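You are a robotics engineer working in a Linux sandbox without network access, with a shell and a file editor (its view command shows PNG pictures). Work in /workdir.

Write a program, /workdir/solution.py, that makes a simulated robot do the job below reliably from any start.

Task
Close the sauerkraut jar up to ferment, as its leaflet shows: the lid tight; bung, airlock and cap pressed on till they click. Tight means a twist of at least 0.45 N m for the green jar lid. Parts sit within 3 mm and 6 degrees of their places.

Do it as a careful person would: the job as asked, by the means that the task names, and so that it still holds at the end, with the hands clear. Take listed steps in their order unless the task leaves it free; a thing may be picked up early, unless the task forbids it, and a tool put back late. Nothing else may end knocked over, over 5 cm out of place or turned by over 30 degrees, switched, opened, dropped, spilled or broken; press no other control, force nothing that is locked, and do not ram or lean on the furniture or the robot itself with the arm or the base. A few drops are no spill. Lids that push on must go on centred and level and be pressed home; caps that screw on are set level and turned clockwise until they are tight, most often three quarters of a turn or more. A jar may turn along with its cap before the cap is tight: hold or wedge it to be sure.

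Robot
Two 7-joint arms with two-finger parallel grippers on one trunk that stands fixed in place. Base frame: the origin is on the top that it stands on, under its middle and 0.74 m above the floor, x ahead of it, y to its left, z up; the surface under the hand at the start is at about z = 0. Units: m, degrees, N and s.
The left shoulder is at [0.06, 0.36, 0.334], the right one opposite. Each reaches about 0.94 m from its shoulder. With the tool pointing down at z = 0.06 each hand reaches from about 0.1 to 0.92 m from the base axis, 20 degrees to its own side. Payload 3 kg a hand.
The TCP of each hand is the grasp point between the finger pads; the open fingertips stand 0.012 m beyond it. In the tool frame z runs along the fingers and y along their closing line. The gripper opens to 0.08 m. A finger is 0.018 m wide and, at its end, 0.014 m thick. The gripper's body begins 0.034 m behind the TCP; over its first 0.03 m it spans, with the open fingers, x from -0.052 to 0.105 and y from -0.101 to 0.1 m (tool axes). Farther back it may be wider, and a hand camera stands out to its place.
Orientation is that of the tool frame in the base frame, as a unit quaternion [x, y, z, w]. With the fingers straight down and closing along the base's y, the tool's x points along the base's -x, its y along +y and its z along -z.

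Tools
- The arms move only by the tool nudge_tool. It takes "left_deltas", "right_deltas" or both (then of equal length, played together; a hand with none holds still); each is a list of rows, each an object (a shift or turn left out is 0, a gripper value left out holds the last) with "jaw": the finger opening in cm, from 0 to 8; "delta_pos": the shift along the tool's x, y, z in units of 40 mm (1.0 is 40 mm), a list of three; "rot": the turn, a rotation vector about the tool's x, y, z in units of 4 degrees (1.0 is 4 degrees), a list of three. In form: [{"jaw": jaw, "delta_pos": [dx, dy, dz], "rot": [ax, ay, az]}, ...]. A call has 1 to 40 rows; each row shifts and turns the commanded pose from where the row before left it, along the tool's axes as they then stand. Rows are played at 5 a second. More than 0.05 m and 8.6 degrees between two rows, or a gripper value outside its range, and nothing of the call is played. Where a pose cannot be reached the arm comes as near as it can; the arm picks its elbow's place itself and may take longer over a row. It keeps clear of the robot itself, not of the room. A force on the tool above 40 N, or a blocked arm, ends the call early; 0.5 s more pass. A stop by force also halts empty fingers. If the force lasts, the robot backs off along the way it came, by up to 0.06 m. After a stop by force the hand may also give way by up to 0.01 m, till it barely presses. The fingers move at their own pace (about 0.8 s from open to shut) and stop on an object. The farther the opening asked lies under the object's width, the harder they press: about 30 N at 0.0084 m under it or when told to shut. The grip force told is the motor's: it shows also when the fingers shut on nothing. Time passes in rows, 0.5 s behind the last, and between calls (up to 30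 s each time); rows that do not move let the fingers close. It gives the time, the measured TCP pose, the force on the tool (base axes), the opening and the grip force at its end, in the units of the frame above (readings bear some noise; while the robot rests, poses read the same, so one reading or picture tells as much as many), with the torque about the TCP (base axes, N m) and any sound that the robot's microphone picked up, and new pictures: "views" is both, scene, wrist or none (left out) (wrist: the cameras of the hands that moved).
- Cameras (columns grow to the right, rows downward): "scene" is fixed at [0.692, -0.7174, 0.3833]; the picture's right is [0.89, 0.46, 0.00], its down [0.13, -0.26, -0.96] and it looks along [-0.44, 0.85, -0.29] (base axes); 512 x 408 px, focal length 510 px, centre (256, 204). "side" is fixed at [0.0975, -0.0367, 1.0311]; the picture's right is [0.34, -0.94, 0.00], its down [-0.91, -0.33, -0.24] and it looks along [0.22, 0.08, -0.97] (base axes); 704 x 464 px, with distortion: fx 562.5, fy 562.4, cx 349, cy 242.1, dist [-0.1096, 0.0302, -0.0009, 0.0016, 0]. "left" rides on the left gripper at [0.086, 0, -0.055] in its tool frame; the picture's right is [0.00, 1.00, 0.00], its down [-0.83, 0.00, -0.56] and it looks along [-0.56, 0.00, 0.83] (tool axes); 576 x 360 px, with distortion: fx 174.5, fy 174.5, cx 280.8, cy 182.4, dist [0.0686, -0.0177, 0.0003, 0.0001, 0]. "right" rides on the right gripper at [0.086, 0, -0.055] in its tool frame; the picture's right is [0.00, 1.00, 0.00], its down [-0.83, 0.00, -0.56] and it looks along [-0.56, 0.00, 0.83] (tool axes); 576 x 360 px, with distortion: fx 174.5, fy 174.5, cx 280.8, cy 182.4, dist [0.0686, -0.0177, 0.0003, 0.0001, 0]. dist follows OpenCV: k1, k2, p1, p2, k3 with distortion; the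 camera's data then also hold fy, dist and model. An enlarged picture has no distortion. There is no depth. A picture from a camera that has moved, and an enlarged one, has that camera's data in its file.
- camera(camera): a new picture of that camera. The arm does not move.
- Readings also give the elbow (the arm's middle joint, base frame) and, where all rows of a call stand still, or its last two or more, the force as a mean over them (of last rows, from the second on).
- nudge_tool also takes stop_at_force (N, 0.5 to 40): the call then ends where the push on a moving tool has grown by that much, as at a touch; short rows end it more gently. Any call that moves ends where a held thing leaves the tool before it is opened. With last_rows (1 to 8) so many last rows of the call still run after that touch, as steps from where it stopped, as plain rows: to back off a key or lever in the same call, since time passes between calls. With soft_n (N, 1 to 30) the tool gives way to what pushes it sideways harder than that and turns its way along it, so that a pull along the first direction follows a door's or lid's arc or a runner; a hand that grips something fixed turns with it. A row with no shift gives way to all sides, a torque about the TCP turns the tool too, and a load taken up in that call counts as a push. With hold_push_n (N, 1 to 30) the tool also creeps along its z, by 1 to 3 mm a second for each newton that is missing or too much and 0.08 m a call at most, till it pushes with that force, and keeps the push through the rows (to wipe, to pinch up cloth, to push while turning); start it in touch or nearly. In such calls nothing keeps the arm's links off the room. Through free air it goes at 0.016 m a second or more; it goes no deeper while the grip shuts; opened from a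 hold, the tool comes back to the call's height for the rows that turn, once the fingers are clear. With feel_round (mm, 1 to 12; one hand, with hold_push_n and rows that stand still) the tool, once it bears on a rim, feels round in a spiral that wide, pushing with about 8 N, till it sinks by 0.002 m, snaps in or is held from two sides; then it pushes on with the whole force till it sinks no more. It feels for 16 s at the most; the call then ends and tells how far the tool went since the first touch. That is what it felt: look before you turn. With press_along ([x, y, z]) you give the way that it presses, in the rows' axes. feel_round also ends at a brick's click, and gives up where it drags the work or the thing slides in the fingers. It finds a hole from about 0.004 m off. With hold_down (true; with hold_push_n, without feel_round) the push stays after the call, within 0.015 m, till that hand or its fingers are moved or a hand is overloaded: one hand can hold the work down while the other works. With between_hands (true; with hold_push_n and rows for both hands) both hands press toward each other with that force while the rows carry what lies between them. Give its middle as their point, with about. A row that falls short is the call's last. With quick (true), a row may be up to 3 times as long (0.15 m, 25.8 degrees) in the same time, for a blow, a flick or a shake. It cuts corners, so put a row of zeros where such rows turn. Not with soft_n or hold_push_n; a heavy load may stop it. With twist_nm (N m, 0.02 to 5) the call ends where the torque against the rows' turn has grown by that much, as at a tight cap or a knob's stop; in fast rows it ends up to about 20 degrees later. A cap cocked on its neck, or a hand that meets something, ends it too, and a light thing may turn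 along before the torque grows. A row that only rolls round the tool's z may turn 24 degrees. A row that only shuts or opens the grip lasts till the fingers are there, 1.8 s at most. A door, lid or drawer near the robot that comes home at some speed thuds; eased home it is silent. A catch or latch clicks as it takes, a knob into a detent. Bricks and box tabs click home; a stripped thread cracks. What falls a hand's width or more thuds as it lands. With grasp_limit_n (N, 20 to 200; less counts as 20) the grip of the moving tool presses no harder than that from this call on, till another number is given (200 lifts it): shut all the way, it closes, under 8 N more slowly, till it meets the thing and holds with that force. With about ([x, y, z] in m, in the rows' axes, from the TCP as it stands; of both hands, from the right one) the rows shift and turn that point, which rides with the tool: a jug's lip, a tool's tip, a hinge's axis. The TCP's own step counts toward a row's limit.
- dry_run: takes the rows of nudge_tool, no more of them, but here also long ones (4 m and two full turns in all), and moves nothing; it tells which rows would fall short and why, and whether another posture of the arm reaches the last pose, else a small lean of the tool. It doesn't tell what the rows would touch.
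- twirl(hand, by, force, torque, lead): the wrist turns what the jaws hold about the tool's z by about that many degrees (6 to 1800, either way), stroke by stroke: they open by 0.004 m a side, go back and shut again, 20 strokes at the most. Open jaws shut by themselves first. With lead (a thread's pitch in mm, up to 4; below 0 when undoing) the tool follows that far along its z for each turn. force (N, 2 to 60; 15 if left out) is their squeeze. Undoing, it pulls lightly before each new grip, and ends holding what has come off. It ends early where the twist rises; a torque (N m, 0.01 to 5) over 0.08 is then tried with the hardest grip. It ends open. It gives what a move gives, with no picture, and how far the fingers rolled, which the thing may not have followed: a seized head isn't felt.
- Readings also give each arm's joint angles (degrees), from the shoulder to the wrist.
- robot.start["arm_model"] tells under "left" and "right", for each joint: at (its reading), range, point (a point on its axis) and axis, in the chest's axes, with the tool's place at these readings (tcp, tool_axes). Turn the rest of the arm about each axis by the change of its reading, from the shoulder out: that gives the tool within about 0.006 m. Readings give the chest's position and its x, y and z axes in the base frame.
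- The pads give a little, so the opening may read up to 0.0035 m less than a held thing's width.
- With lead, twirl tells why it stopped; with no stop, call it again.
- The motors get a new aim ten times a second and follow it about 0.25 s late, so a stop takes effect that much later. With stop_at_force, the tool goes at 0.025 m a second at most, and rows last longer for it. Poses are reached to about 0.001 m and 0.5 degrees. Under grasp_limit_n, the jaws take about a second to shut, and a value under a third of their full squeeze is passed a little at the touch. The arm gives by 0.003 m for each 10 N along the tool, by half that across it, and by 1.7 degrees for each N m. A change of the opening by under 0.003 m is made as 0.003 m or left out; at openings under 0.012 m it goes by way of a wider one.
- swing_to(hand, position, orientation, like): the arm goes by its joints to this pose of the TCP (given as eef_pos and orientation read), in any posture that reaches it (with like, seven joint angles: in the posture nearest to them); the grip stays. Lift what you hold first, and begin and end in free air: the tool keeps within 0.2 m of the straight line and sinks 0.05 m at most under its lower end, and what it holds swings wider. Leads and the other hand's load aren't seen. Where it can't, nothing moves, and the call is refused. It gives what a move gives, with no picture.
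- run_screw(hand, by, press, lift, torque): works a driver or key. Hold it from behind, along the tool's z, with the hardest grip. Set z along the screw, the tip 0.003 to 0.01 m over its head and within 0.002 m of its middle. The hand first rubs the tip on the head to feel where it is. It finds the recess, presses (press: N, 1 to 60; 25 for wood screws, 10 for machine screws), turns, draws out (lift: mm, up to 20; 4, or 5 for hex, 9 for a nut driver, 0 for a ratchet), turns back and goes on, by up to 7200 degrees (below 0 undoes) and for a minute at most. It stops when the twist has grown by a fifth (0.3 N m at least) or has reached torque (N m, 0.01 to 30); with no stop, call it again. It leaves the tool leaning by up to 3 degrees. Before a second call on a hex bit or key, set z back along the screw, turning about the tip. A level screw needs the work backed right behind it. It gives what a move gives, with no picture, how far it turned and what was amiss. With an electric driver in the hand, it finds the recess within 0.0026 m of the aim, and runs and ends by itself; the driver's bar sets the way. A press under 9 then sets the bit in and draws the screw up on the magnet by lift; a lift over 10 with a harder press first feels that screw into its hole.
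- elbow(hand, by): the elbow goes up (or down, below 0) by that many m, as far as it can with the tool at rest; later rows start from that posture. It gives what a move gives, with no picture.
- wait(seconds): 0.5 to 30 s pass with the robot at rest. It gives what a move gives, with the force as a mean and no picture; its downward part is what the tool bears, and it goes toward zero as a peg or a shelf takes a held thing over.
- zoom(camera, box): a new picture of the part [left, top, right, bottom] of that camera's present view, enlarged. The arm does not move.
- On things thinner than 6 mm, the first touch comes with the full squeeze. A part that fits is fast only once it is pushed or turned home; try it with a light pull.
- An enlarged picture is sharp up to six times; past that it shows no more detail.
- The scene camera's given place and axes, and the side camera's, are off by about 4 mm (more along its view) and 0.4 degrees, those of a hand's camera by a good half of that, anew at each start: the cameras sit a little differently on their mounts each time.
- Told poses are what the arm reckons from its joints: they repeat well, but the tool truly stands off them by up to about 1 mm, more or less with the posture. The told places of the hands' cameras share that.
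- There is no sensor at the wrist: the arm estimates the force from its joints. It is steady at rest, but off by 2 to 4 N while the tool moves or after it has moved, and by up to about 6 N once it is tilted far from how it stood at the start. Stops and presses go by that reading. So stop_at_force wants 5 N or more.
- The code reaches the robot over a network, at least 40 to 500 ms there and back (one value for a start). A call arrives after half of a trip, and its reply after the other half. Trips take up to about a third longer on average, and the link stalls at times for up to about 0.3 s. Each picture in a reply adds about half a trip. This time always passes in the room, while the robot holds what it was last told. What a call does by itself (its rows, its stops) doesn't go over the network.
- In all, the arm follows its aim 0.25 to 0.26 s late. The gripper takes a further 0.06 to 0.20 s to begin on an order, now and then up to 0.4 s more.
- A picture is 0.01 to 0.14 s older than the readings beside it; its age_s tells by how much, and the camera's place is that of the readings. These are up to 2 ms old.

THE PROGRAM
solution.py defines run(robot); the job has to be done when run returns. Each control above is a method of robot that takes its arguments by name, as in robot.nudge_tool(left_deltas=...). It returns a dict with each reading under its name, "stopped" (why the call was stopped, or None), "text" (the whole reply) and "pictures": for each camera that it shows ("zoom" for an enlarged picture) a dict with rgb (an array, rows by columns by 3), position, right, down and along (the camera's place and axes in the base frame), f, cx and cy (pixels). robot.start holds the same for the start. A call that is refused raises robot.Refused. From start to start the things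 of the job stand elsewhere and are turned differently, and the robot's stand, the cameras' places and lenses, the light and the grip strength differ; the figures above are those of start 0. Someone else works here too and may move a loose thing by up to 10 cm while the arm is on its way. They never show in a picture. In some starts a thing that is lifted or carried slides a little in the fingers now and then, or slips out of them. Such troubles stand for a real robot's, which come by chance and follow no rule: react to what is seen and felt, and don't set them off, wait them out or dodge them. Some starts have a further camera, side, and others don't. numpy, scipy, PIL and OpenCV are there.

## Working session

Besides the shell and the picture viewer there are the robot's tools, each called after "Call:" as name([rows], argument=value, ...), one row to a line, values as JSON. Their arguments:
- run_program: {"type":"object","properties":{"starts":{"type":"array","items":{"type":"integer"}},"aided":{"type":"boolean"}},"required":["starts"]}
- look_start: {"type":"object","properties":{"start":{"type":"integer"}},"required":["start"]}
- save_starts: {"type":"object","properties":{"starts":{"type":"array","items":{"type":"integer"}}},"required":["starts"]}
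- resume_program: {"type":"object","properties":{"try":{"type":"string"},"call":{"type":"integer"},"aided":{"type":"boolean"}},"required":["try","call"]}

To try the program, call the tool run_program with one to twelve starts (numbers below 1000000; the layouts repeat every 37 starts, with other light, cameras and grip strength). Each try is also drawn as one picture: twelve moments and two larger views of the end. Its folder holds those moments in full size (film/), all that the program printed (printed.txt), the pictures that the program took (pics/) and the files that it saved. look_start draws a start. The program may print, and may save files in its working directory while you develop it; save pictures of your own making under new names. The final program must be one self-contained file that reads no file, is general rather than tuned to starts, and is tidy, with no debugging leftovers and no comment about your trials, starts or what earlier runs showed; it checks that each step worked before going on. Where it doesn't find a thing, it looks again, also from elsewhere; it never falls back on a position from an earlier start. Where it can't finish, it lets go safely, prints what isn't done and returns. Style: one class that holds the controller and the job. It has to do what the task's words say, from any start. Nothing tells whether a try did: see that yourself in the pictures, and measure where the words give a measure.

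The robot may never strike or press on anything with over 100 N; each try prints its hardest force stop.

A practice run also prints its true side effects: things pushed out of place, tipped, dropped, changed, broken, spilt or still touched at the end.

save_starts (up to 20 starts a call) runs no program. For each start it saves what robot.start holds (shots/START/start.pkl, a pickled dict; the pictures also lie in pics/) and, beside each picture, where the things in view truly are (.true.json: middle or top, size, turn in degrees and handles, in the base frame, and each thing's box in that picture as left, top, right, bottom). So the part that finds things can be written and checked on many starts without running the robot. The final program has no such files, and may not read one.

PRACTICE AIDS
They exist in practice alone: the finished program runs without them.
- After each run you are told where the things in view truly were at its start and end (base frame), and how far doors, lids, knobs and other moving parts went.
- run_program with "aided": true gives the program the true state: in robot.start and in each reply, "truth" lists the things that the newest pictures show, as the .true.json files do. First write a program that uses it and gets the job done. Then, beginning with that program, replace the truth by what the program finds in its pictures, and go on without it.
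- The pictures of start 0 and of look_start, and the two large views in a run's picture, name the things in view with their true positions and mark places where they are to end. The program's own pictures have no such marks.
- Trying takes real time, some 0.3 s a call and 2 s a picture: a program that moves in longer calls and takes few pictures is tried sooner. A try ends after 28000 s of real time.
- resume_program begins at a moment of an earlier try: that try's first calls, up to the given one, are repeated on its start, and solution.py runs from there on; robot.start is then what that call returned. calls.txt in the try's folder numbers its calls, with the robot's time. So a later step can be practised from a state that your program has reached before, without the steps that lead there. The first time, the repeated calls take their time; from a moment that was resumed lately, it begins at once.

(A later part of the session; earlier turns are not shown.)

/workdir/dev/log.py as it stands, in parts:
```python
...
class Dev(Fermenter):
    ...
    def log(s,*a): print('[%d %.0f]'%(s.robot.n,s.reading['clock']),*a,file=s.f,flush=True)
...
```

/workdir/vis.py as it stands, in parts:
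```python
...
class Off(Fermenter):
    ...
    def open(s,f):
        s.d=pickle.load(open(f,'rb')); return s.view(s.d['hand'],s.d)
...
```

Call:
run_program(starts=[38,40,41,42,43,46,47,49,51,52,54,55], aided=true)

```text
start 38: the program ran to its end; ended at 542 s after 386 calls; force stops 0; side effects: none; picture: runs/079_start38/film.png
truly, at the start (base frame, m): sauerkraut jar middle [0.284, 0.055, 0.059], turned 57.0 degrees; cabbage guard middle [0.196, 0.396, 0.027], turned 123.0 degrees; stoneware weight middle [0.227, 0.227, 0.024], turned -106.0 degrees; jar seal middle [0.318, 0.462, 0.011], turned -14.0 degrees; airlock bell middle [0.264, -0.099, 0.027], turned -46.0 degrees; green jar lid middle [0.369, 0.242, 0.028], turned -88.0 degrees; rubber bung middle [0.394, -0.231, 0.013], turned 81.0 degrees; airlock body middle [0.361, -0.117, 0.027], turned -62.0 degrees; airlock cap middle [0.221, -0.205, 0.013], turned 57.0 degrees; fermenting jar leaflet middle [0.566, 0.097, 0.133], turned -93.0 degrees; airlock board middle [0.305, -0.14, 0.017], turned -90.0 degrees
truly, at the end (base frame, m): sauerkraut jar middle [0.284, 0.055, 0.059], turned 56.0 degrees; cabbage guard middle [0.284, 0.056, 0.097], turned 66.0 degrees; stoneware weight middle [0.284, 0.055, 0.098], turned -122.0 degrees; jar seal middle [0.284, 0.054, 0.117], turned -83.0 degrees; airlock bell middle [0.283, 0.054, 0.182], turned -57.0 degrees; green jar lid middle [0.284, 0.055, 0.123], turned 59.0 degrees; rubber bung middle [0.284, 0.055, 0.142], turned 149.0 degrees; airlock body middle [0.284, 0.055, 0.172], turned -110.0 degrees; airlock cap middle [0.284, 0.055, 0.207], turned 10.0 degrees
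['the body has slipped out of the fingers']

start 40: the program ran to its end; ended at 489 s after 359 calls; force stops 0; side effects: none; picture: runs/079_start40/film.png
truly, at the start (base frame, m): sauerkraut jar middle [0.411, -0.015, 0.059], turned 161.0 degrees; cabbage guard middle [0.384, 0.36, 0.025], turned 83.0 degrees; stoneware weight middle [0.234, 0.184, 0.022], turned 102.0 degrees; jar seal middle [0.515, 0.379, 0.011], turned -23.0 degrees; airlock bell middle [0.316, -0.283, 0.018], turned -165.0 degrees; green jar lid middle [0.438, 0.176, 0.028], turned -4.0 degrees; rubber bung middle [0.292, -0.215, 0.022], turned 138.0 degrees; airlock body middle [0.292, -0.086, 0.021], turned 132.0 degrees; airlock cap middle [0.401, -0.129, 0.016], turned 103.0 degrees; fermenting jar leaflet middle [0.622, -0.087, 0.133], turned -95.0 degrees; airlock board middle [0.355, -0.19, 0.017], turned -90.0 degrees
truly, at the end (base frame, m): sauerkraut jar middle [0.41, -0.015, 0.059], turned 159.0 degrees; cabbage guard middle [0.41, -0.015, 0.097], turned -17.0 degrees; stoneware weight middle [0.41, -0.016, 0.098], turned 154.0 degrees; jar seal middle [0.41, -0.015, 0.117], turned -57.0 degrees; airlock bell middle [0.411, -0.015, 0.182], turned 11.0 degrees; green jar lid middle [0.41, -0.015, 0.123], turned 140.0 degrees; rubber bung middle [0.41, -0.015, 0.141], turned -63.0 degrees; airlock body middle [0.41, -0.015, 0.172], turned 153.0 degrees; airlock cap middle [0.41, -0.015, 0.207], turned 131.0 degrees
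[]

start 41: the program ran to its end; ended at 677 s after 425 calls; force stops 0; side effects: none; picture: runs/079_start41/film.png
truly, at the start (base frame, m): sauerkraut jar middle [0.345, -0.045, 0.059], turned 123.0 degrees; cabbage guard middle [0.227, 0.281, 0.027], turned 14.0 degrees; stoneware weight middle [0.258, 0.135, 0.024], turned -94.0 degrees; jar seal middle [0.406, 0.283, 0.015], turned -28.0 degrees; airlock bell middle [0.41, -0.221, 0.01], turned -89.0 degrees; green jar lid middle [0.383, 0.129, 0.028], turned -94.0 degrees; rubber bung middle [0.264, -0.33, 0.013], turned -9.0 degrees; airlock body middle [0.292, -0.183, 0.027], turned 137.0 degrees; airlock cap middle [0.216, -0.158, 0.011], turned -81.0 degrees; fermenting jar leaflet middle [0.584, -0.068, 0.133], turned -91.0 degrees; jar parts board middle [0.327, 0.193, 0.005], turned -94.0 degrees; airlock board middle [0.305, -0.24, 0.017], turned -90.0 degrees
truly, at the end (base frame, m): sauerkraut jar middle [0.346, -0.046, 0.059], turned 120.0 degrees; cabbage guard middle [0.346, -0.046, 0.097], turned 81.0 degrees; stoneware weight middle [0.345, -0.046, 0.098], turned -151.0 degrees; jar seal middle [0.346, -0.047, 0.117], turned -73.0 degrees; airlock bell middle [0.345, -0.047, 0.182], turned 48.0 degrees; green jar lid middle [0.346, -0.046, 0.123], turned 55.0 degrees; rubber bung middle [0.346, -0.046, 0.141], turned -33.0 degrees; airlock body middle [0.346, -0.046, 0.172], turned -58.0 degrees; airlock cap middle [0.346, -0.046, 0.207], turned 56.0 degrees
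[]

start 42: the program ran to its end; ended at 712 s after 427 calls; force stops 0; side effects: none; picture: runs/079_start42/film.png
truly, at the start (base frame, m): sauerkraut jar middle [0.341, 0.025, 0.059], turned -91.0 degrees; cabbage guard middle [0.258, 0.362, 0.027], turned 163.0 degrees; stoneware weight middle [0.242, 0.204, 0.024], turned 170.0 degrees; jar seal middle [0.418, 0.346, 0.015], turned -23.0 degrees; airlock bell middle [0.422, -0.287, 0.01], turned -3.0 degrees; green jar lid middle [0.405, 0.168, 0.028], turned -96.0 degrees; rubber bung middle [0.442, -0.097, 0.013], turned 112.0 degrees; airlock body middle [0.277, -0.09, 0.018], turned 101.0 degrees; airlock cap middle [0.269, -0.237, 0.014], turned 132.0 degrees; fermenting jar leaflet middle [0.623, -0.027, 0.133], turned -89.0 degrees; airlock board middle [0.355, -0.19, 0.017], turned -90.0 degrees; jar parts board middle [0.352, 0.234, 0.005], turned -96.0 degrees
truly, at the end (base frame, m): sauerkraut jar middle [0.342, 0.025, 0.059], turned -93.0 degrees; cabbage guard middle [0.342, 0.025, 0.097], turned 141.0 degrees; stoneware weight middle [0.342, 0.026, 0.098], turned -157.0 degrees; jar seal middle [0.342, 0.024, 0.117], turned -64.0 degrees; airlock bell middle [0.342, 0.025, 0.182], turned -170.0 degrees; green jar lid middle [0.342, 0.025, 0.124], turned 80.0 degrees; rubber bung middle [0.342, 0.025, 0.141], turned 177.0 degrees; airlock body middle [0.342, 0.025, 0.172], turned 130.0 degrees; airlock cap middle [0.342, 0.025, 0.207], turned 99.0 degrees
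['the bell has slipped out of the fingers', 'the bell has slipped out of the fingers']

start 43: the program ran to its end; ended at 538 s after 380 calls; force stops 0; side effects: none; picture: runs/079_start43/film.png
truly, at the start (base frame, m): sauerkraut jar middle [0.322, -0.008, 0.059], turned 58.0 degrees; cabbage guard middle [0.257, 0.306, 0.027], turned 109.0 degrees; stoneware weight middle [0.234, 0.183, 0.021], turned -58.0 degrees; jar seal middle [0.39, 0.361, 0.013], turned 11.0 degrees; airlock bell middle [0.378, -0.117, 0.027], turned 147.0 degrees; green jar lid middle [0.43, 0.165, 0.028], turned -90.0 degrees; rubber bung middle [0.44, -0.138, 0.022], turned 28.0 degrees; airlock body middle [0.392, -0.23, 0.027], turned -12.0 degrees; airlock cap middle [0.307, -0.234, 0.015], turned 28.0 degrees; fermenting jar leaflet middle [0.623, 0.014, 0.133], turned -87.0 degrees; airlock board middle [0.384, -0.193, 0.017], turned -80.0 degrees; jar parts board middle [0.37, 0.225, 0.005], turned -90.0 degrees
truly, at the end (base frame, m): sauerkraut jar middle [0.321, -0.008, 0.059], turned 56.0 degrees; cabbage guard middle [0.321, -0.008, 0.097], turned 126.0 degrees; stoneware weight middle [0.321, -0.008, 0.098], turned -10.0 degrees; jar seal middle [0.321, -0.009, 0.117], turned -54.0 degrees; airlock bell middle [0.321, -0.008, 0.182], turned 146.0 degrees; green jar lid middle [0.321, -0.008, 0.123], turned 58.0 degrees; rubber bung middle [0.321, -0.008, 0.141], turned 72.0 degrees; airlock body middle [0.321, -0.008, 0.172], turned -45.0 degrees; airlock cap middle [0.321, -0.008, 0.207], turned -4.0 degrees
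[]

start 46: the program ran to its end; ended at 634 s after 392 calls; force stops 0; side effects: none; picture: runs/079_start46/film.png
truly, at the start (base frame, m): sauerkraut jar middle [0.373, 0.171, 0.059], turned 179.0 degrees; cabbage guard middle [0.232, 0.513, 0.025], turned -94.0 degrees; stoneware weight middle [0.272, 0.346, 0.024], turned -118.0 degrees; jar seal middle [0.396, 0.5, 0.015], turned -95.0 degrees; airlock bell middle [0.441, 0.061, 0.01], turned -24.0 degrees; green jar lid middle [0.424, 0.326, 0.028], turned -89.0 degrees; rubber bung middle [0.278, 0.052, 0.013], turned -126.0 degrees; airlock body middle [0.381, -0.182, 0.018], turned -102.0 degrees; airlock cap middle [0.28, -0.093, 0.016], turned 9.0 degrees; fermenting jar leaflet middle [0.612, 0.06, 0.133], turned -92.0 degrees; jar parts board middle [0.364, 0.385, 0.005], turned -89.0 degrees; airlock board middle [0.355, -0.04, 0.017], turned -90.0 degrees
truly, at the end (base frame, m): sauerkraut jar middle [0.373, 0.171, 0.059], turned 176.0 degrees; cabbage guard middle [0.375, 0.171, 0.097], turned -14.0 degrees; stoneware weight middle [0.375, 0.17, 0.098], turned -101.0 degrees; jar seal middle [0.374, 0.171, 0.117], turned -124.0 degrees; airlock bell middle [0.374, 0.17, 0.182], turned -7.0 degrees; green jar lid middle [0.373, 0.171, 0.123], turned 58.0 degrees; rubber bung middle [0.373, 0.171, 0.141], turned -94.0 degrees; airlock body middle [0.373, 0.171, 0.172], turned 134.0 degrees; airlock cap middle [0.373, 0.171, 0.207], turned 57.0 degrees
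[]

start 47: the program ran to its end; ended at 494 s after 359 calls; force stops 0; side effects: none; picture: runs/079_start47/film.png
truly, at the start (base frame, m): sauerkraut jar middle [0.302, -0.108, 0.059], turned 122.0 degrees; cabbage guard middle [0.274, 0.188, 0.027], turned -91.0 degrees; stoneware weight middle [0.296, 0.304, 0.015], turned 160.0 degrees; jar seal middle [0.462, 0.195, 0.015], turned 179.0 degrees; airlock bell middle [0.43, -0.249, 0.027], turned -164.0 degrees; green jar lid middle [0.335, 0.061, 0.028], turned -117.0 degrees; rubber bung middle [0.348, -0.221, 0.022], turned -123.0 degrees; airlock body middle [0.373, -0.368, 0.026], turned -130.0 degrees; airlock cap middle [0.297, -0.313, 0.016], turned 88.0 degrees; fermenting jar leaflet middle [0.59, -0.167, 0.133], turned -93.0 degrees; airlock board middle [0.355, -0.29, 0.017], turned -90.0 degrees; jar parts board middle [0.337, 0.125, 0.005], turned -91.0 degrees
truly, at the end (base frame, m): sauerkraut jar middle [0.301, -0.108, 0.059], turned 119.0 degrees; cabbage guard middle [0.301, -0.108, 0.097], turned 82.0 degrees; stoneware weight middle [0.302, -0.108, 0.098], turned 165.0 degrees; jar seal middle [0.301, -0.108, 0.117], turned 120.0 degrees; airlock bell middle [0.301, -0.107, 0.182], turned -122.0 degrees; green jar lid middle [0.301, -0.108, 0.123], turned 50.0 degrees; rubber bung middle [0.301, -0.108, 0.141], turned -124.0 degrees; airlock body middle [0.301, -0.108, 0.172], turned -51.0 degrees; airlock cap middle [0.301, -0.108, 0.207], turned 107.0 degrees
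[]

start 49: the program ran to its end; ended at 622 s after 386 calls; force stops 0; side effects: none; picture: runs/079_start49/film.png
truly, at the start (base frame, m): sauerkraut jar middle [0.339, 0.093, 0.059], turned -172.0 degrees; cabbage guard middle [0.258, 0.445, 0.027], turned -177.0 degrees; stoneware weight middle [0.223, 0.28, 0.02], turned 54.0 degrees; jar seal middle [0.467, 0.471, 0.012], turned -43.0 degrees; airlock bell middle [0.421, -0.194, 0.018], turned 72.0 degrees; green jar lid middle [0.417, 0.32, 0.028], turned -180.0 degrees; rubber bung middle [0.33, -0.011, 0.022], turned 26.0 degrees; airlock body middle [0.399, -0.091, 0.027], turned -77.0 degrees; airlock cap middle [0.271, -0.02, 0.012], turned -178.0 degrees; fermenting jar leaflet middle [0.627, 0.033, 0.133], turned -92.0 degrees; airlock board middle [0.355, -0.09, 0.017], turned -90.0 degrees; jar parts board middle [0.366, 0.325, 0.005], turned -91.0 degrees
truly, at the end (base frame, m): sauerkraut jar middle [0.341, 0.093, 0.059], turned 177.0 degrees; cabbage guard middle [0.342, 0.092, 0.097], turned 141.0 degrees; stoneware weight middle [0.342, 0.092, 0.098], turned -45.0 degrees; jar seal middle [0.342, 0.092, 0.117], turned -154.0 degrees; airlock bell middle [0.342, 0.093, 0.182], turned 137.0 degrees; green jar lid middle [0.341, 0.093, 0.123], turned -67.0 degrees; rubber bung middle [0.341, 0.093, 0.141], turned 5.0 degrees; airlock body middle [0.342, 0.092, 0.172], turned -42.0 degrees; airlock cap middle [0.342, 0.092, 0.207], turned 100.0 degrees
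['the seal is not where it was']

start 51: the program ran to its end; ended at 650 s after 389 calls; force stops 0; side effects: none; picture: runs/079_start51/film.png
truly, at the start (base frame, m): sauerkraut jar middle [0.332, 0.091, 0.059], turned 108.0 degrees; cabbage guard middle [0.232, 0.474, 0.024], turned 176.0 degrees; stoneware weight middle [0.263, 0.308, 0.024], turned 93.0 degrees; jar seal middle [0.456, 0.42, 0.012], turned -29.0 degrees; airlock bell middle [0.227, 0.004, 0.018], turned -52.0 degrees; green jar lid middle [0.373, 0.262, 0.028], turned -93.0 degrees; rubber bung middle [0.268, -0.063, 0.022], turned 6.0 degrees; airlock body middle [0.42, -0.281, 0.018], turned 101.0 degrees; airlock cap middle [0.345, -0.055, 0.016], turned 70.0 degrees; fermenting jar leaflet middle [0.58, 0.117, 0.133], turned -88.0 degrees; jar parts board middle [0.316, 0.325, 0.005], turned -93.0 degrees; airlock board middle [0.305, -0.09, 0.017], turned -90.0 degrees
truly, at the end (base frame, m): sauerkraut jar middle [0.329, 0.095, 0.059], turned 105.0 degrees; cabbage guard middle [0.331, 0.094, 0.097], turned -94.0 degrees; stoneware weight middle [0.331, 0.094, 0.098], turned 46.0 degrees; jar seal middle [0.33, 0.095, 0.117], turned -68.0 degrees; airlock bell middle [0.329, 0.094, 0.182], turned -69.0 degrees; green jar lid middle [0.329, 0.095, 0.123], turned 59.0 degrees; rubber bung middle [0.329, 0.095, 0.141], turned -5.0 degrees; airlock body middle [0.329, 0.095, 0.172], turned 164.0 degrees; airlock cap middle [0.329, 0.095, 0.207], turned 103.0 degrees
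[]

start 52: the program ran to its end; ended at 486 s after 359 calls; force stops 0; side effects: none; picture: runs/079_start52/film.png
truly, at the start (base frame, m): sauerkraut jar middle [0.347, 0.014, 0.059], turned 92.0 degrees; cabbage guard middle [0.255, 0.278, 0.027], turned 151.0 degrees; stoneware weight middle [0.305, 0.163, 0.024], turned -90.0 degrees; jar seal middle [0.46, 0.302, 0.015], turned 85.0 degrees; airlock bell middle [0.306, -0.098, 0.018], turned -109.0 degrees; green jar lid middle [0.43, 0.165, 0.028], turned -90.0 degrees; rubber bung middle [0.375, -0.195, 0.022], turned 24.0 degrees; airlock body middle [0.427, -0.078, 0.018], turned -151.0 degrees; airlock cap middle [0.291, -0.218, 0.016], turned -12.0 degrees; fermenting jar leaflet middle [0.625, 0.052, 0.133], turned -90.0 degrees; airlock board middle [0.363, -0.213, 0.017], turned -77.0 degrees; jar parts board middle [0.37, 0.225, 0.005], turned -90.0 degrees
truly, at the end (base frame, m): sauerkraut jar middle [0.346, 0.014, 0.059], turned 88.0 degrees; cabbage guard middle [0.347, 0.014, 0.097], turned 173.0 degrees; stoneware weight middle [0.347, 0.013, 0.098], turned -65.0 degrees; jar seal middle [0.346, 0.014, 0.117], turned -5.0 degrees; airlock bell middle [0.346, 0.015, 0.182], turned -134.0 degrees; green jar lid middle [0.346, 0.014, 0.123], turned 54.0 degrees; rubber bung middle [0.346, 0.014, 0.141], turned 83.0 degrees; airlock body middle [0.347, 0.014, 0.172], turned -167.0 degrees; airlock cap middle [0.347, 0.014, 0.207], turned 123.0 degrees
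[]

start 54: the program ran to its end; ended at 497 s after 359 calls; force stops 0; side effects: none; picture: runs/079_start54/film.png
truly, at the start (base frame, m): sauerkraut jar middle [0.326, 0.082, 0.059], turned 95.0 degrees; cabbage guard middle [0.236, 0.407, 0.025], turned 42.0 degrees; stoneware weight middle [0.278, 0.29, 0.024], turned -28.0 degrees; jar seal middle [0.424, 0.458, 0.015], turned 117.0 degrees; airlock bell middle [0.286, -0.019, 0.027], turned -48.0 degrees; green jar lid middle [0.426, 0.289, 0.028], turned -93.0 degrees; rubber bung middle [0.262, -0.083, 0.013], turned -98.0 degrees; airlock body middle [0.354, -0.055, 0.027], turned 40.0 degrees; airlock cap middle [0.323, -0.161, 0.016], turned 12.0 degrees; fermenting jar leaflet middle [0.628, 0.211, 0.133], turned -90.0 degrees; jar parts board middle [0.369, 0.352, 0.005], turned -93.0 degrees; airlock board middle [0.355, -0.09, 0.017], turned -90.0 degrees
truly, at the end (base frame, m): sauerkraut jar middle [0.326, 0.082, 0.059], turned 93.0 degrees; cabbage guard middle [0.326, 0.082, 0.097], turned -24.0 degrees; stoneware weight middle [0.325, 0.082, 0.098], turned -24.0 degrees; jar seal middle [0.325, 0.081, 0.117], turned 105.0 degrees; airlock bell middle [0.326, 0.082, 0.182], turned -33.0 degrees; green jar lid middle [0.326, 0.082, 0.123], turned 35.0 degrees; rubber bung middle [0.326, 0.082, 0.141], turned -99.0 degrees; airlock body middle [0.326, 0.082, 0.172], turned -46.0 degrees; airlock cap middle [0.326, 0.082, 0.207], turned 34.0 degrees
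[]

start 55: the program ran to its end; ended at 540 s after 399 calls; force stops 1, the hardest at 40 N; side effects: none; picture: runs/079_start55/film.png
truly, at the start (base frame, m): sauerkraut jar middle [0.239, 0.053, 0.059], turned 84.0 degrees; cabbage guard middle [0.192, 0.386, 0.027], turned 38.0 degrees; stoneware weight middle [0.214, 0.223, 0.024], turned 132.0 degrees; jar seal middle [0.308, 0.41, 0.015], turned -62.0 degrees; airlock bell middle [0.265, -0.079, 0.027], turned -41.0 degrees; green jar lid middle [0.36, 0.257, 0.028], turned -74.0 degrees; rubber bung middle [0.227, -0.134, 0.022], turned 173.0 degrees; airlock body middle [0.36, -0.133, 0.027], turned 45.0 degrees; airlock cap middle [0.257, -0.183, 0.016], turned -80.0 degrees; fermenting jar leaflet middle [0.572, 0.03, 0.133], turned -93.0 degrees; jar parts board middle [0.285, 0.298, 0.005], turned -74.0 degrees; airlock board middle [0.292, -0.135, 0.017], turned -80.0 degrees
truly, at the end (base frame, m): sauerkraut jar middle [0.239, 0.053, 0.059], turned 76.0 degrees; cabbage guard middle [0.239, 0.053, 0.097], turned 34.0 degrees; stoneware weight middle [0.239, 0.053, 0.098], turned 163.0 degrees; jar seal middle [0.239, 0.052, 0.117], turned -38.0 degrees; airlock bell middle [0.238, 0.053, 0.182], turned -6.0 degrees; green jar lid middle [0.239, 0.053, 0.123], turned 93.0 degrees; rubber bung middle [0.239, 0.053, 0.142], turned -23.0 degrees; airlock body middle [0.239, 0.053, 0.172], turned -22.0 degrees; airlock cap middle [0.239, 0.053, 0.207], turned 36.0 degrees
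[]
```

```bash
cd /workdir; ./sm 079 170 | grep -v "refused\|run down"
```

```text
## 079_start38
[74 92] * centred guard [-0.3  1.   0.4] true [0. 1.] 0
[217 297] * TWIST True 7 37/12/3 27/16/0 40/22/3 47/22/2 60/24/1 72/24/1 82/23/2 z 139.1 jar 57 rel 357
[280 388] * TROUBLE Trouble('the body has slipped out of the fingers') 
[386 542] FINAL guard [ 0  1 97] t0 weight [ 0  0 98] t0 seal [  0  -1 117] t0 lid [  0   0 123] t0 bung [  0   0 142] t0 body [  0   0 172] t0 bell [ -1  -1 182] t0 cap 
## 079_start40
[196 255] * TWIST True 6 6/12/1 16/12/0 47/15/1 60/18/2 64/20/0 74/23/1 z 139.3 jar 160 rel 18
[358 489] FINAL guard [ 0  0 97] t0 weight [ 0 -1 98] t0 seal [  0   0 117] t0 lid [  0   0 123] t0 bung [  0   0 141] t0 body [  0   0 172] t0 bell [  1   0 182] t0 cap 
## 079_start41
[79 111] * centred guard [0.3 0.2 0.1] true [0. 1.] 0
[228 339] * TWIST True 8 13/13/3 16/12/3 44/13/3 45/13/0 58/19/1 63/21/2 59/24/2 81/23/2 z 139.2 jar 121 rel 65
[320 479] * LAY ANEW bell
[334 538] !! MOVED bell [0.38, -0.421, 0.02] 89 -> [0.373, -0.417, 0.01] 89
[374 602] * centred bell [-0.4 -0.7 -0.2] true [-1. -1.] 0
[424 677] FINAL guard [ 0  0 97] t0 weight [-1  0 98] t0 seal [  0  -1 117] t0 lid [  0   0 123] t0 bung [  0   0 141] t0 body [  0   0 172] t0 bell [ -1  -1 182] t0 cap 
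## 079_start42
[100 140] * centred weight [0.1 0.9 0.7] true [0. 1.] 0
[206 292] * TWIST True 5 18/14/1 39/11/0 57/20/3 65/19/1 70/21/1 z 139.9 jar -92 rel 187
[254 365] * LAY ANEW body
[266 418] !! MOVED body [0.39, -0.413, 0.026] 90 -> [0.383, -0.422, 0.018] 89
[321 510] * TROUBLE Trouble('the bell has slipped out of the fingers') 
[322 510] !! MOVED bell [0.43, -0.301, 0.014] 82 -> [0.43, -0.295, 0.01] 89
[337 539] * TROUBLE Trouble('the bell has slipped out of the fingers') 
[348 552] * LAY ANEW bell
[359 604] !! MOVED bell [0.379, -0.381, 0.018] 92 -> [0.366, -0.389, 0.011] 90
[427 711] FINAL guard [ 0  0 97] t0 weight [ 0  1 98] t0 seal [  0  -1 117] t0 lid [  0   0 124] t0 bung [  0   0 141] t0 body [  0   0 172] t0 bell [  0   0 182] t0 cap 
## 079_start43
[101 136] * centred weight [-0.1 -0.2  0.9] true [0. 0.] 0
[214 293] * TWIST True 7 8/15/4 12/14/3 42/12/1 52/16/1 59/21/1 72/21/1 81/25/0 z 139.1 jar 57 rel 357
[380 538] FINAL guard [ 0  0 97] t0 weight [ 0  0 98] t0 seal [  0  -1 117] t0 lid [  0   0 123] t0 bung [  0   0 141] t0 body [  0   0 172] t0 bell [  0   0 182] t0 cap 
## 079_start46
[102 148] * centred weight [-0.3  0.3  0.7] true [0. 0.] 0
[212 308] * TWIST True 8 12/12/4 38/12/4 47/16/2 51/19/3 50/22/1 75/24/1 51/24/3 77/23/1 z 139.0 jar 177 rel 118
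[308 458] * LAY ANEW bell
[325 526] !! MOVED bell [0.399, -0.338, 0.02] 90 -> [0.389, -0.332, 0.01] 89
[392 634] FINAL guard [ 2  0 97] t0 weight [ 2 -1 98] t0 seal [  1   0 117] t0 lid [  0   0 123] t0 bung [  0   0 141] t0 body [  0   0 172] t0 bell [  1  -1 182] t0 cap 
## 079_start47
[197 268] * TWIST True 8 3/12/4 23/13/3 25/19/4 26/21/1 47/23/1 71/27/2 61/23/1 72/26/1 z 139.1 jar 120 rel 69
[358 494] FINAL guard [ 0  0 97] t0 weight [ 1  0 98] t0 seal [  0   0 117] t0 lid [  0   0 123] t0 bung [  0   0 141] t0 body [  0   0 172] t0 bell [  0   1 182] t0 cap 
## 079_start49
[93 137] !! MOVED seal [0.467, 0.471, 0.012] 8 -> [0.519, 0.51, 0.006] 0
[95 142] * TROUBLE Trouble('the seal is not where it was') 
[214 312] * TWIST True 10 4/12/0 19/12/2 -1/12/1 18/12/0 27/12/1 22/17/3 29/22/3 45/21/2 69/24/2 65/24/2 z 139.1 jar 178 rel 244
[265 392] * LAY ANEW body
[386 622] FINAL guard [ 1 -1 97] t0 weight [ 1 -1 98] t0 seal [  1  -1 117] t0 lid [  0   0 123] t0 bung [  0   0 141] t0 body [  1  -1 172] t0 bell [  1   0 182] t0 cap 
## 079_start51
[224 358] * TWIST True 13 11/18/2 15/16/2 26/15/1 30/18/0 15/20/1 27/24/4 23/23/1 19/19/3 28/18/1 36/20/2 62/20/2 103/25/1 z 139.5 jar 106 rel 46
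[388 649] FINAL guard [ 2 -1 97] t0 weight [ 2 -1 98] t0 seal [  1   0 117] t0 lid [  0   0 123] t0 bung [  0   0 141] t0 body [  0   0 172] t0 bell [  0  -1 182] t0 cap 
## 079_start52
[201 264] * TWIST True 8 11/13/2 21/14/1 48/13/2 56/16/3 56/20/1 72/22/2 53/23/1 78/26/1 z 139.2 jar 89 rel 34
[358 486] FINAL guard [ 1  0 97] t0 weight [ 1 -1 98] t0 seal [  0   0 117] t0 lid [  0   0 123] t0 bung [  0   0 141] t0 body [  1   0 172] t0 bell [  0   1 182] t0 cap 
## 079_start54
[74 94] * centred guard [-0.1  0.2  0.2] true [0. 0.] 0
[208 276] * TWIST True 5 12/11/7 37/12/4 55/16/4 64/22/3 76/21/1 z 139.1 jar 94 rel 58
[359 497] FINAL guard [ 0  0 97] t0 weight [-1  0 98] t0 seal [ -1  -1 117] t0 lid [  0   0 123] t0 bung [  0   0 141] t0 body [  0   0 172] t0 bell [  0   0 182] t0 cap 
## 079_start55
[200 273]     left {} stopped in row 2 (left hand): the force on the tool passed its limit a [] F [ 1.6  2.2 -1. ] T [0.15, 0.15, -0.08] at [239.5  52.8 139.3]
[201 273] * TWIST False 4 1/11/4 25/11/4 49/18/2 59/20/4 z 139.3 jar 83 rel 342
[229 302] * TWIST True 9 38/9/1 36/18/4 50/20/2 57/23/3 63/22/1 36/24/0 76/24/1 41/25/2 84/26/2 z 139.1 jar 77 rel 342
[252 339] !! MOVED body [0.361, -0.133, 0.027] 90 -> [0.364, -0.13, 0.027] 91
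[397 540] FINAL guard [ 0  0 97] t0 weight [ 0  0 98] t0 seal [  0  -1 117] t0 lid [  0   0 123] t0 bung [  0   0 142] t0 body [  0   0 172] t0 bell [ -1   0 182] t0 cap 
```

```bash
cd /workdir; python - <<'E'
import re,glob
for f in sorted(glob.glob('runs/07[59]_*/log.txt')):
    t=open(f).read(); a=re.findall(r'grip lid \d+ jar -?\d+ rel (\d+)',t); b=re.findall(r'TWIST True.* rel (\d+)',t)
    print(f[5:-8],(int(b[-1])-int(a[0]))%360, t.count('heard: snap'),end=' | ')
E
echo; ./lg 079_start38 190 | awk '/add body/,/add bell/' | head -24;  ./lg 079_start42 190 | awk '/add bell/,/add cap/' | head -40
```

```text
075_start0 186 3 | 075_start11 185 3 | 075_start13 186 3 | 075_start16 186 3 | 075_start2 186 3 | 075_start21 185 3 | 075_start22 187 3 | 075_start28 185 3 | 075_start31 186 3 | 075_start33 184 3 | 075_start7 185 3 | 075_start8 185 3 | 079_start38 186 3 | 079_start40 185 3 | 079_start41 186 3 | 079_start42 183 3 | 079_start43 185 3 | 079_start46 187 3 | 079_start47 186 3 | 079_start49 189 3 | 079_start51 194 3 | 079_start52 185 3 | 079_start54 185 3 | 079_start55 185 3 | 
[265 365] === add body
[268 368] v58 inspect body OK sup 0.86 fill 0.85 at [ 360.1 -116.6   27.2] tilt 90.1 err [-0.9  0.4  0.2] 90 1.0s
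[271 374] v59 check_host bung OK sup 0.84 fill 0.75 at [283.4  54.1 143.4] tilt 0.1 err [-0.6 -0.9  1.4] 1 0.1s
[271 374] take body right tcp [-0.   0.  49.5] tilt -90 open 0.048 [ 56.2   2.2 -16.3 160.7   2.1  17.1  10. ]
[275 378] v60 take body OK sup 0.86 fill 0.84 at [ 360.3 -116.5   27.7] tilt 90.0 err [-0.7  0.5  0.7] 90 0.1s
[279 386]   shut 0.0343 19.9
[280 388] * TROUBLE Trouble('the body has slipped out of the fingers') 
[281 390] === add body
[284 392] v61 inspect body OK sup 0.80 fill 0.85 at [ 355.6 -131.5   27.8] tilt 90.1 err [-0.4  0.5  0.8] 90 1.0s
[284 392] take body right tcp [-0.  0. 32.] tilt 75 open 0.048 [  70.6    5.   -26.5  167.2   18.3   -6.4 -182. ]
[289 402] v62 take body OK sup 0.75 fill 0.87 at [ 356.4 -131.9   28.3] tilt 90.7 err [0.4 0.1 1.3] 90 0.1s
[293 410]   shut 0.035 17.9
[294 412] held 0.035 17.8
[298 417] v63 check_load body OK sup 0.61 fill 0.22 at [282.9  53.2 220.5] tilt 3.3 err [ 0.9 -0.8 -1.5] 2 0.3s
[298 417]   in hand moved [2.1 0.7 0.9] [-0.   3.4  0. ]
[299 417] v64 check_host bung OK sup 0.92 fill 0.08 at [284.3  54.2 142.6] tilt 0.6 err [ 0.3 -0.8  0.6] 1 0.1s
[302 424]     right {'stop_at_force': 6} stopped in row 15  F F [ 2.6 -3.7 -1. ] T [0.2, 0.39, -0.19] at [284.9  54.  171.8]
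[302 424] * let go [1.2 2.4 0.2]
[309 432] v65 check_host lid OK sup 0.87 fill 0.55 at [284.   54.8 123.9] tilt 0.0 err [ 0.  -0.2  0.9] 0 0.1s
[310 432] v66 seen_on_seat body OK sup 0.95 fill 0.81 at [283.6  55.  174.2] tilt 0.9 err [-0.4  0.   0.2] 1 0.2s
[310 432] * off seat body True [0.1 2.4 0.9]
[316 441]     right {}  ['heard: snap'] F [ 0.3 -1.8 17.2] T [-0.07, 0.03, 0.12] at [283.1  55.7 221.7]
[316 441] * press [ 0.3 -1.8 17.2] 0.3
[319 445] now guard [ 0  1 97] t0 weight [ 0  0 98] t0 body [ -1   0 172] t1
[309 489] === add bell
[312 492] v68 inspect bell OK sup 0.98 fill 0.82 at [ 421.8 -287.1   10.5] tilt 89.0 err [-0.2 -0.1  0.5] 89 0.6s
[312 492] take bell right tcp [-6.   0.1 39.5] tilt 60 open 0.033 [ 25.6   5.8 -22.7 156.   64.5  35.   34. ]
[316 500] v69 take bell OK sup 0.92 fill 0.76 at [ 422.6 -287.7    9.6] tilt 86.5 err [ 0.6 -0.7 -0.4] 89 0.1s
[320 509]   shut 0.02 17.1
[321 510] * TROUBLE Trouble('the bell has slipped out of the fingers') 
[322 510] !! MOVED bell [0.43, -0.301, 0.014] 82 -> [0.43, -0.295, 0.01] 89
[322 512] === add bell
[326 517] v70 inspect bell OK sup 0.97 fill 0.79 at [ 429.5 -294.5   10.9] tilt 88.7 err [-0.5  0.5  0.9] 89 0.7s
[326 517] take bell right tcp [-6.   0.  39.5] tilt 60 open 0.033 [-15.9   8.6  15.2 151.2  43.3  38.1  34. ]
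[330 525] v71 take bell OK sup 0.90 fill 0.78 at [ 430.7 -294.9    9.9] tilt 86.4 err [ 0.7  0.1 -0.1] 89 0.1s
[334 534]   shut 0.0199 18.9
[335 535] held 0.0199 18.8
[337 539] * TROUBLE Trouble('the bell has slipped out of the fingers') 
[338 540] === add bell
[341 544] v72 inspect bell NO sup 0.31 fill -0.71 at [ 469.4 -151.3   22.5] tilt 177.9 err [-32.6 -11.3  12.5] 89 0.6s
[348 552] v75 inspect bell OK sup 0.90 fill 0.48 at [ 501.8 -139.9   10.2] tilt 88.4 err [-0.2  0.1  0.2] 89 0.7s
[348 552] * LAY ANEW bell
[348 552] take bell right tcp [-6.  -0.2 14.5] tilt 90 open 0.033 [ 28.3  17.1  -1.5 139.8  -1.1  21.8  34. ]
[351 585] v76 take bell OK sup 0.90 fill 0.37 at [ 501.7 -139.8   10.3] tilt 88.6 err [-0.3  0.2  0.3] 89 0.1s
[355 594]   shut 0.019 19.6
[356 595] held 0.019 19.1
[358 604] * let go [ 393.3 -143.9   90. ]
[359 604] !! MOVED bell [0.379, -0.381, 0.018] 92 -> [0.366, -0.389, 0.011] 90
[364 611] v77 inspect bell OK sup 0.94 fill 0.53 at [ 368.4 -385.7   10. ] tilt 88.2 err [ 0.4  0.3 -0. ] 89 0.7s
[364 611] take bell right tcp [-5.3 -2.8 39.5] tilt 60 open 0.033 [ 20.1   8.1 -31.3 151.7  24.3  49.1  10. ]
[367 616] v78 take bell OK sup 0.87 fill 0.77 at [ 368.3 -385.9   10. ] tilt 86.2 err [ 0.3  0.1 -0. ] 89 0.1s
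[371 625]   shut 0.0199 18.3
[372 626] held 0.0199 19.2
[378 635] v79 check_load bell OK sup 0.83 fill 0.30 at [340.3  25.5 255.2] tilt 1.3 err [0.3 0.5 0.2] 1 0.4s
[378 635]   in hand moved [0.3 0.3 0.4] [ 0.3 -0.7 -0.5]
[379 635] v80 check_host body OK sup 0.82 fill 0.18 at [341.6  24.9 172.1] tilt 0.4 err [-0.4 -0.1  0.1] 0 0.1s
[382 643] * let go [ 0.2 20.5  0.2]
[388 650] v81 check_host body OK sup 0.97 fill 0.43 at [340.8  24.8 171.8] tilt 0.1 err [-1.2 -0.2 -0.2] 0 0.1s
[389 650] v82 seen_on_seat bell OK sup 0.83 fill -0.07 at [340.8  24.9 181.6] tilt 2.1 err [-1.2 -0.1 -0.4] 0 0.2s
[389 650] * off seat bell True [ 0.5 -0.2  2. ]
[389 650] * centre bell [-0.5  0.5 -0.2] true [0. 0.] 0
[389 650] now guard [ 0  0 97] t0 weight [ 0  1 98] t0 bell [  0   0 182] t0
[389 650] === add cap
```

```bash
cd /workdir; ls; cat mk.sh; wc -l src/*.py
```

```text
ba.pkl
ba.py
dev
fake.py
lg
m.png
m2.png
mk.sh
mkres.py
mksnap.py
mont.py
ov.py
pics
pl.sh
plan.py
rec.py
runs
shots
show.py
sm
solution.py
src
src_old1
src_old2
src_old3
src_old4
src_old5
src_old6
start0
sw.pkl
t1.py
t10.py
t11.py
t12.py
t13.py
t14.py
t15.py
t16.py
t17.py
t18.py
t19.py
t2.py
t20.py
t21.py
t22.py
t23.py
t24.py
t25.py
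t26.py
t27.py
t28.py
t29.py
t3.py
t30.py
t31.py
t32.py
t33.py
t34.py
t35.py
t36.py
t4.py
t5.py
t6.py
t7.py
t8.py
t9.py
tr.py
vis.py
#!/bin/bash
# mk.sh [extra dev files]: builds solution.py
cd /workdir; cat src/[a-z]_*.py "$@" > solution.py; python -c "import ast;ast.parse(open('solution.py').read())"
   73 src/a_head.py
  128 src/b_arm.py
  174 src/c_shapes.py
  171 src/d_see.py
  299 src/e_move.py
  239 src/f_find.py
  527 src/g_job.py
 1611 total
```

```bash
cd /workdir; cat src/a_head.py src/b_arm.py
```

```text
"""Closes a sauerkraut jar up to ferment, in the order that its leaflet shows.

The things are found with the hand cameras, by fitting their known shapes to the edges in the
pictures. Grips and arm postures are chosen against a model of all that stands on the table.
Poses are 4 x 4 matrices in the base frame; a part's z axis points up when it is in its place.
Lengths are in metres, except in the tables of shapes (mm); angles are in degrees.
"""
from types import SimpleNamespace

import cv2
import numpy as np
from scipy.sparse.csgraph import dijkstra
from scipy.spatial import ConvexHull
from scipy.spatial.distance import cdist
from scipy.spatial.transform import Rotation

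X, Y, Z = np.eye(3)


def unit(vector):
    return vector / (np.linalg.norm(vector, axis=-1, keepdims=True) + 1e-12)


def shift(offset):
    """The pose, or stack of poses, that shifts by offset."""
    offset = np.asarray(offset, float)
    pose = np.tile(np.eye(4), offset.shape[:-1] + (1, 1))
    pose[..., :3, 3] = offset
    return pose


def turn(axis, degrees):
    """The pose, or stack of poses, that turns about axis."""
    vector = np.radians(np.asarray(degrees, float))[..., None] * axis
    pose = shift(np.zeros_like(vector))
    pose[..., :3, :3] = Rotation.from_rotvec(vector.reshape(-1, 3)).as_matrix().reshape(
        vector.shape + (3,))
    return pose


def turn_of(pose):
    """A pose's rotation vector in degrees."""
    return Rotation.from_matrix(pose[..., :3, :3]).as_rotvec(degrees=True)


def angle_between(first, second):
    return np.degrees(np.arccos(np.clip((unit(first) * unit(second)).sum(-1), -1, 1)))


def swivel(first, second):
    """The smallest turn that takes one direction to another."""
    return turn(unit(np.cross(first, second) + 1e-9 * X), angle_between(first, second))


def carry(pose, points):
    """Points given in a pose's frame, in the frame that the pose is given in."""
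    return points @ np.swapaxes(pose[..., :3, :3], -1, -2) + pose[..., None, :3, 3]


def local(pose, points):
    return (points - pose[:3, 3]) @ np.linalg.inv(pose[:3, :3]).T


def grid(*values):
    """All combinations of the values, as one flat array for each."""
    return [column.ravel() for column in np.meshgrid(*values, indexing='ij')]


def beads(start, end, count):
    """A row of spheres (x, y, z, radius) in mm."""
    return list(np.linspace(start, end, count))


# The arms.
HANDS = ('left', 'right')
OTHER = {'left': 'right', 'right': 'left'}
SHOULDER = {'left': np.array([0.06, 0.36, 0.334]), 'right': np.array([0.06, -0.36, 0.334])}
JOINT_SIGN = {'left': np.array([-1, 1, -1, -1, -1, -1, -1]),
              'right': np.array([1, 1, 1, -1, 1, -1, 1])}
JOINT_ZERO = np.array([0, 0, 0, 0, 0, 180, 0])
JOINT_LOW = np.array([-164, -99, -164, 6, -164, -33, -209])
JOINT_HIGH = np.array([164, 99, 164, 174, 164, 179, 119])
ROLL_RANGE = np.array([JOINT_LOW[6] + 12, JOINT_HIGH[6] - 12])
EASY_POSTURE = np.array([25, 0, 0, 130, 0, 55, -45])
EASY_RANGE = np.array([120, 90, 90, 150, 110, 110, 250])
PARKED = np.array([-65, -20, 0, 135, 0, 65, -45])
UPPER_ARM, FOREARM, ELBOW_OFFSET, WRIST_OFFSET, TOOL_LENGTH = 0.316, 0.384, 0.0825, 0.088, 0.207
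LINKS = [shift(X * across) @ turn(X, twist) @ shift(Z * along) for across, twist, along in (
    (0, 0, 0), (0, -90, 0), (0, 90, UPPER_ARM), (ELBOW_OFFSET, 90, 0),
    (-ELBOW_OFFSET, -90, FOREARM), (0, 90, 0), (WRIST_OFFSET, 90, 0))]
FLANGE = shift(Z * TOOL_LENGTH) @ turn(Z, 180)
POINTING_DOWN = turn(Y, 180)
LIGHT_GRIP, FULL_GRIP = 20, 200
CAMERA = shift([0.086, 0, -0.055]) @ turn(Y, -34.17) @ turn(Z, 90)

# The robot as spheres (x, y, z, radius). A finger is given from its pad's face.
FINGER = np.array(
    [(x, y, z, 2) for x in (-7, 0, 7) for y in (2, 12) for z in (10, 3, -4)]
    + [(0, 12, -14, 10), (0, 16, -26, 11)]) / 1000
PALM = np.array(
    beads((0, -84, -56, 25), (0, 84, -56, 25), 9) + beads((0, -74, -86, 35), (0, 74, -86, 35), 6)
    + [(-39, 0, -54, 21), (-39, 0, -70, 21), (93, 0, -66, 25), (70, 0, -78, 15), (50, 0, -87, 15),
       (0, 0, -125, 50), (0, 0, -160, 52), (48, 48, -125, 26), (48, -48, -125, 26)]) / 1000
LIMBS = {link: np.array(spheres) / 1000 for link, spheres in {
    2: beads((0, 0, -190, 70), (0, 0, -70, 70), 3) + [(82, 45, 0, 70), (82, -45, 0, 70)],
    4: beads((0, 0, -300, 72), (0, 0, -210, 72), 2) + beads((0, 65, -150, 50), (0, 75, -70, 45), 2)
    + [(0, 55, 0, 70)],
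    5: [(0, 0, 0, 65), (88, 30, 0, 62), (88, -10, 0, 60)]}.items()}
COLUMN = np.array(
    beads((0, 0, -190, 135), (0, 0, -70, 105), 3)
    + [(0, 0, 0, 135), (-10, 0, -290, 120), (-80, 0, -290, 120)]) / 1000
BULGES, BULGE_RADIUS = np.outer([0.075, -0.075], Z), 0.125
MAST = np.array(
    beads((10, 0, 100, 45), (-150, 0, 860, 45), 16) + beads((-70, 0, 90, 60), (70, 0, 90, 60), 3)
    + [(0, 0, 30, 60)]) / 1000
# Corners of a finger's dark pad, and the boxes of a finger and the palm that hide a camera's view.
PAD = [(9, 9.4, 9.1), (9, 8.8, -5.7), (-9, 8.2, -5.5), (9, 2, 9.1), (9, 2, -5.7), (-9, 2, -5.5)]
BLINDS = [((-10, 10), (-1.5, 15), (-6, 13)), ((-11.5, 11.5), (7, 28), (-22, -5)),
          ((-11.5, 11.5), (11, 28), (-40, -20)), ((-24, 24), (-50, 100), (-45, -33))]


def arm_frames(hand, joints):
    """The frames of the seven joints and of the tool, for each row of joint angles."""
    frame, frames = shift(SHOULDER[hand]), []
    for link, angle in zip(LINKS, (np.atleast_2d(joints) * JOINT_SIGN[hand] + JOINT_ZERO).T):
        frame = frame @ link @ turn(Z, angle)
        frames.append(frame)
    return np.stack(frames + [frame @ FLANGE], 1)


def arm_postures(hand, tools, last_joint):
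    """The four postures that reach each tool pose with the last joint as given; else nan."""
    def dot(first, second):
        return (first * second).sum(-1, keepdims=True)

    q7 = np.radians(last_joint * JOINT_SIGN[hand][6])[..., None]
    x7, y7, z7 = -tools[..., :3, 0], -tools[..., :3, 1], tools[..., :3, 2]
    x6 = np.cos(q7) * x7 - np.sin(q7) * y7
    span = SHOULDER[hand] - tools[..., :3, 3] + TOOL_LENGTH * z7 + WRIST_OFFSET * x6
    upper, fore = np.hypot(UPPER_ARM, ELBOW_OFFSET), np.hypot(FOREARM, ELBOW_OFFSET)
    postures = []
    with np.errstate(invalid='ignore', divide='ignore'):
        q4 = (np.arccos((upper ** 2 + fore ** 2 - dot(span, span)) / (2 * upper * fore)) - np.pi
              - np.arctan2(ELBOW_OFFSET, UPPER_ARM) - np.arctan2(ELBOW_OFFSET, FOREARM))
        across = ELBOW_OFFSET * (1 - np.cos(q4)) - UPPER_ARM * np.sin(q4)
        along = ELBOW_OFFSET * np.sin(q4) - UPPER_ARM * np.cos(q4) - FOREARM
        a, b = dot(span, x6), -dot(span, z7)
        for wrist in (1, -1):
            q6 = np.arctan2(a, b) + wrist * np.arccos(along / np.hypot(a, b))
            q6 = (q6 + 0.5) % (2 * np.pi) - 0.5
            z5, x5 = np.sin(q6) * x6 - np.cos(q6) * z7, np.cos(q6) * x6 + np.sin(q6) * z7
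            x4 = (span - along * z5) / across
            z4 = np.cross(x4, z5)
            q5 = np.arctan2(-dot(x5, z4), dot(x5, x4))
            x3, z3 = np.cos(q4) * x4 - np.sin(q4) * z5, np.sin(q4) * x4 + np.cos(q4) * z5
            for side in (1, -1):
                q1 = np.arctan2(side * z3[..., 1:2], side * z3[..., :1])
                q2 = side * np.arccos(np.clip(z3[..., 2:], -1, 1))
                q3 = np.arctan2(-side * z4[..., 2:], -side * x3[..., 2:])
                postures.append(np.concatenate(np.broadcast_arrays(q1, q2, q3, q4, q5, q6, q7), -1))
    return (np.degrees(np.stack(postures, -2)) - JOINT_ZERO) * JOINT_SIGN[hand]


def follow(hand, joints, tools):
    """The postures that reach the tool poses from these with the least motion, and the misses."""
    for _ in range(5):
        frames = arm_frames(hand, joints)
        axes = frames[:, :7, :3, 2] * JOINT_SIGN[hand][:, None]
        effects = np.dstack([np.cross(axes, frames[:, 7:, :3, 3] - frames[:, :7, :3, 3]), axes / 5])
        miss = np.c_[tools[:, :3, 3] - frames[:, 7, :3, 3],
                     np.radians(turn_of(tools @ np.linalg.inv(frames[:, 7]))) / 5]
        gram = np.swapaxes(effects, 1, 2) @ effects + 1e-4 * np.eye(6)
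        joints = joints + np.degrees(effects @ np.linalg.solve(gram, miss[..., None]))[..., 0]
    return joints, np.linalg.norm(miss, axis=1)


def strain(joints):
    """What speaks against a posture: joints near their ends, or far from their easy angles."""
    spare = np.minimum(joints - JOINT_LOW, JOINT_HIGH - joints)
    costs = (4 / np.maximum(spare, 1) + ((joints - EASY_POSTURE) / EASY_RANGE) ** 2).sum(-1)
    return np.where(spare.min(-1) > 3, costs, np.inf)


def way_out(tools):
    """The way nearest to straight up in which open fingers slide off what lies between them."""
    across = tools[..., :3, 1]
    return unit(Z - across * across[..., 2:] * (np.abs(across[..., 2:]) < 0.8))


def hand_spheres(opening):
    finger = FINGER + [0, opening / 2, 0, 0]
    return np.vstack([finger, finger * [1, -1, 1, 1], PALM])


def arm_spheres(frames):
    """Middles and radii of the spheres that make up an arm, from the upper arm to the palm."""
    links = {**LIMBS, 7: PALM}
    middles = [carry(frames[:, link], spheres[:, :3]) for link, spheres in links.items()]
    return np.concatenate(middles, 1), np.vstack(list(links.values()))[:, 3]
```

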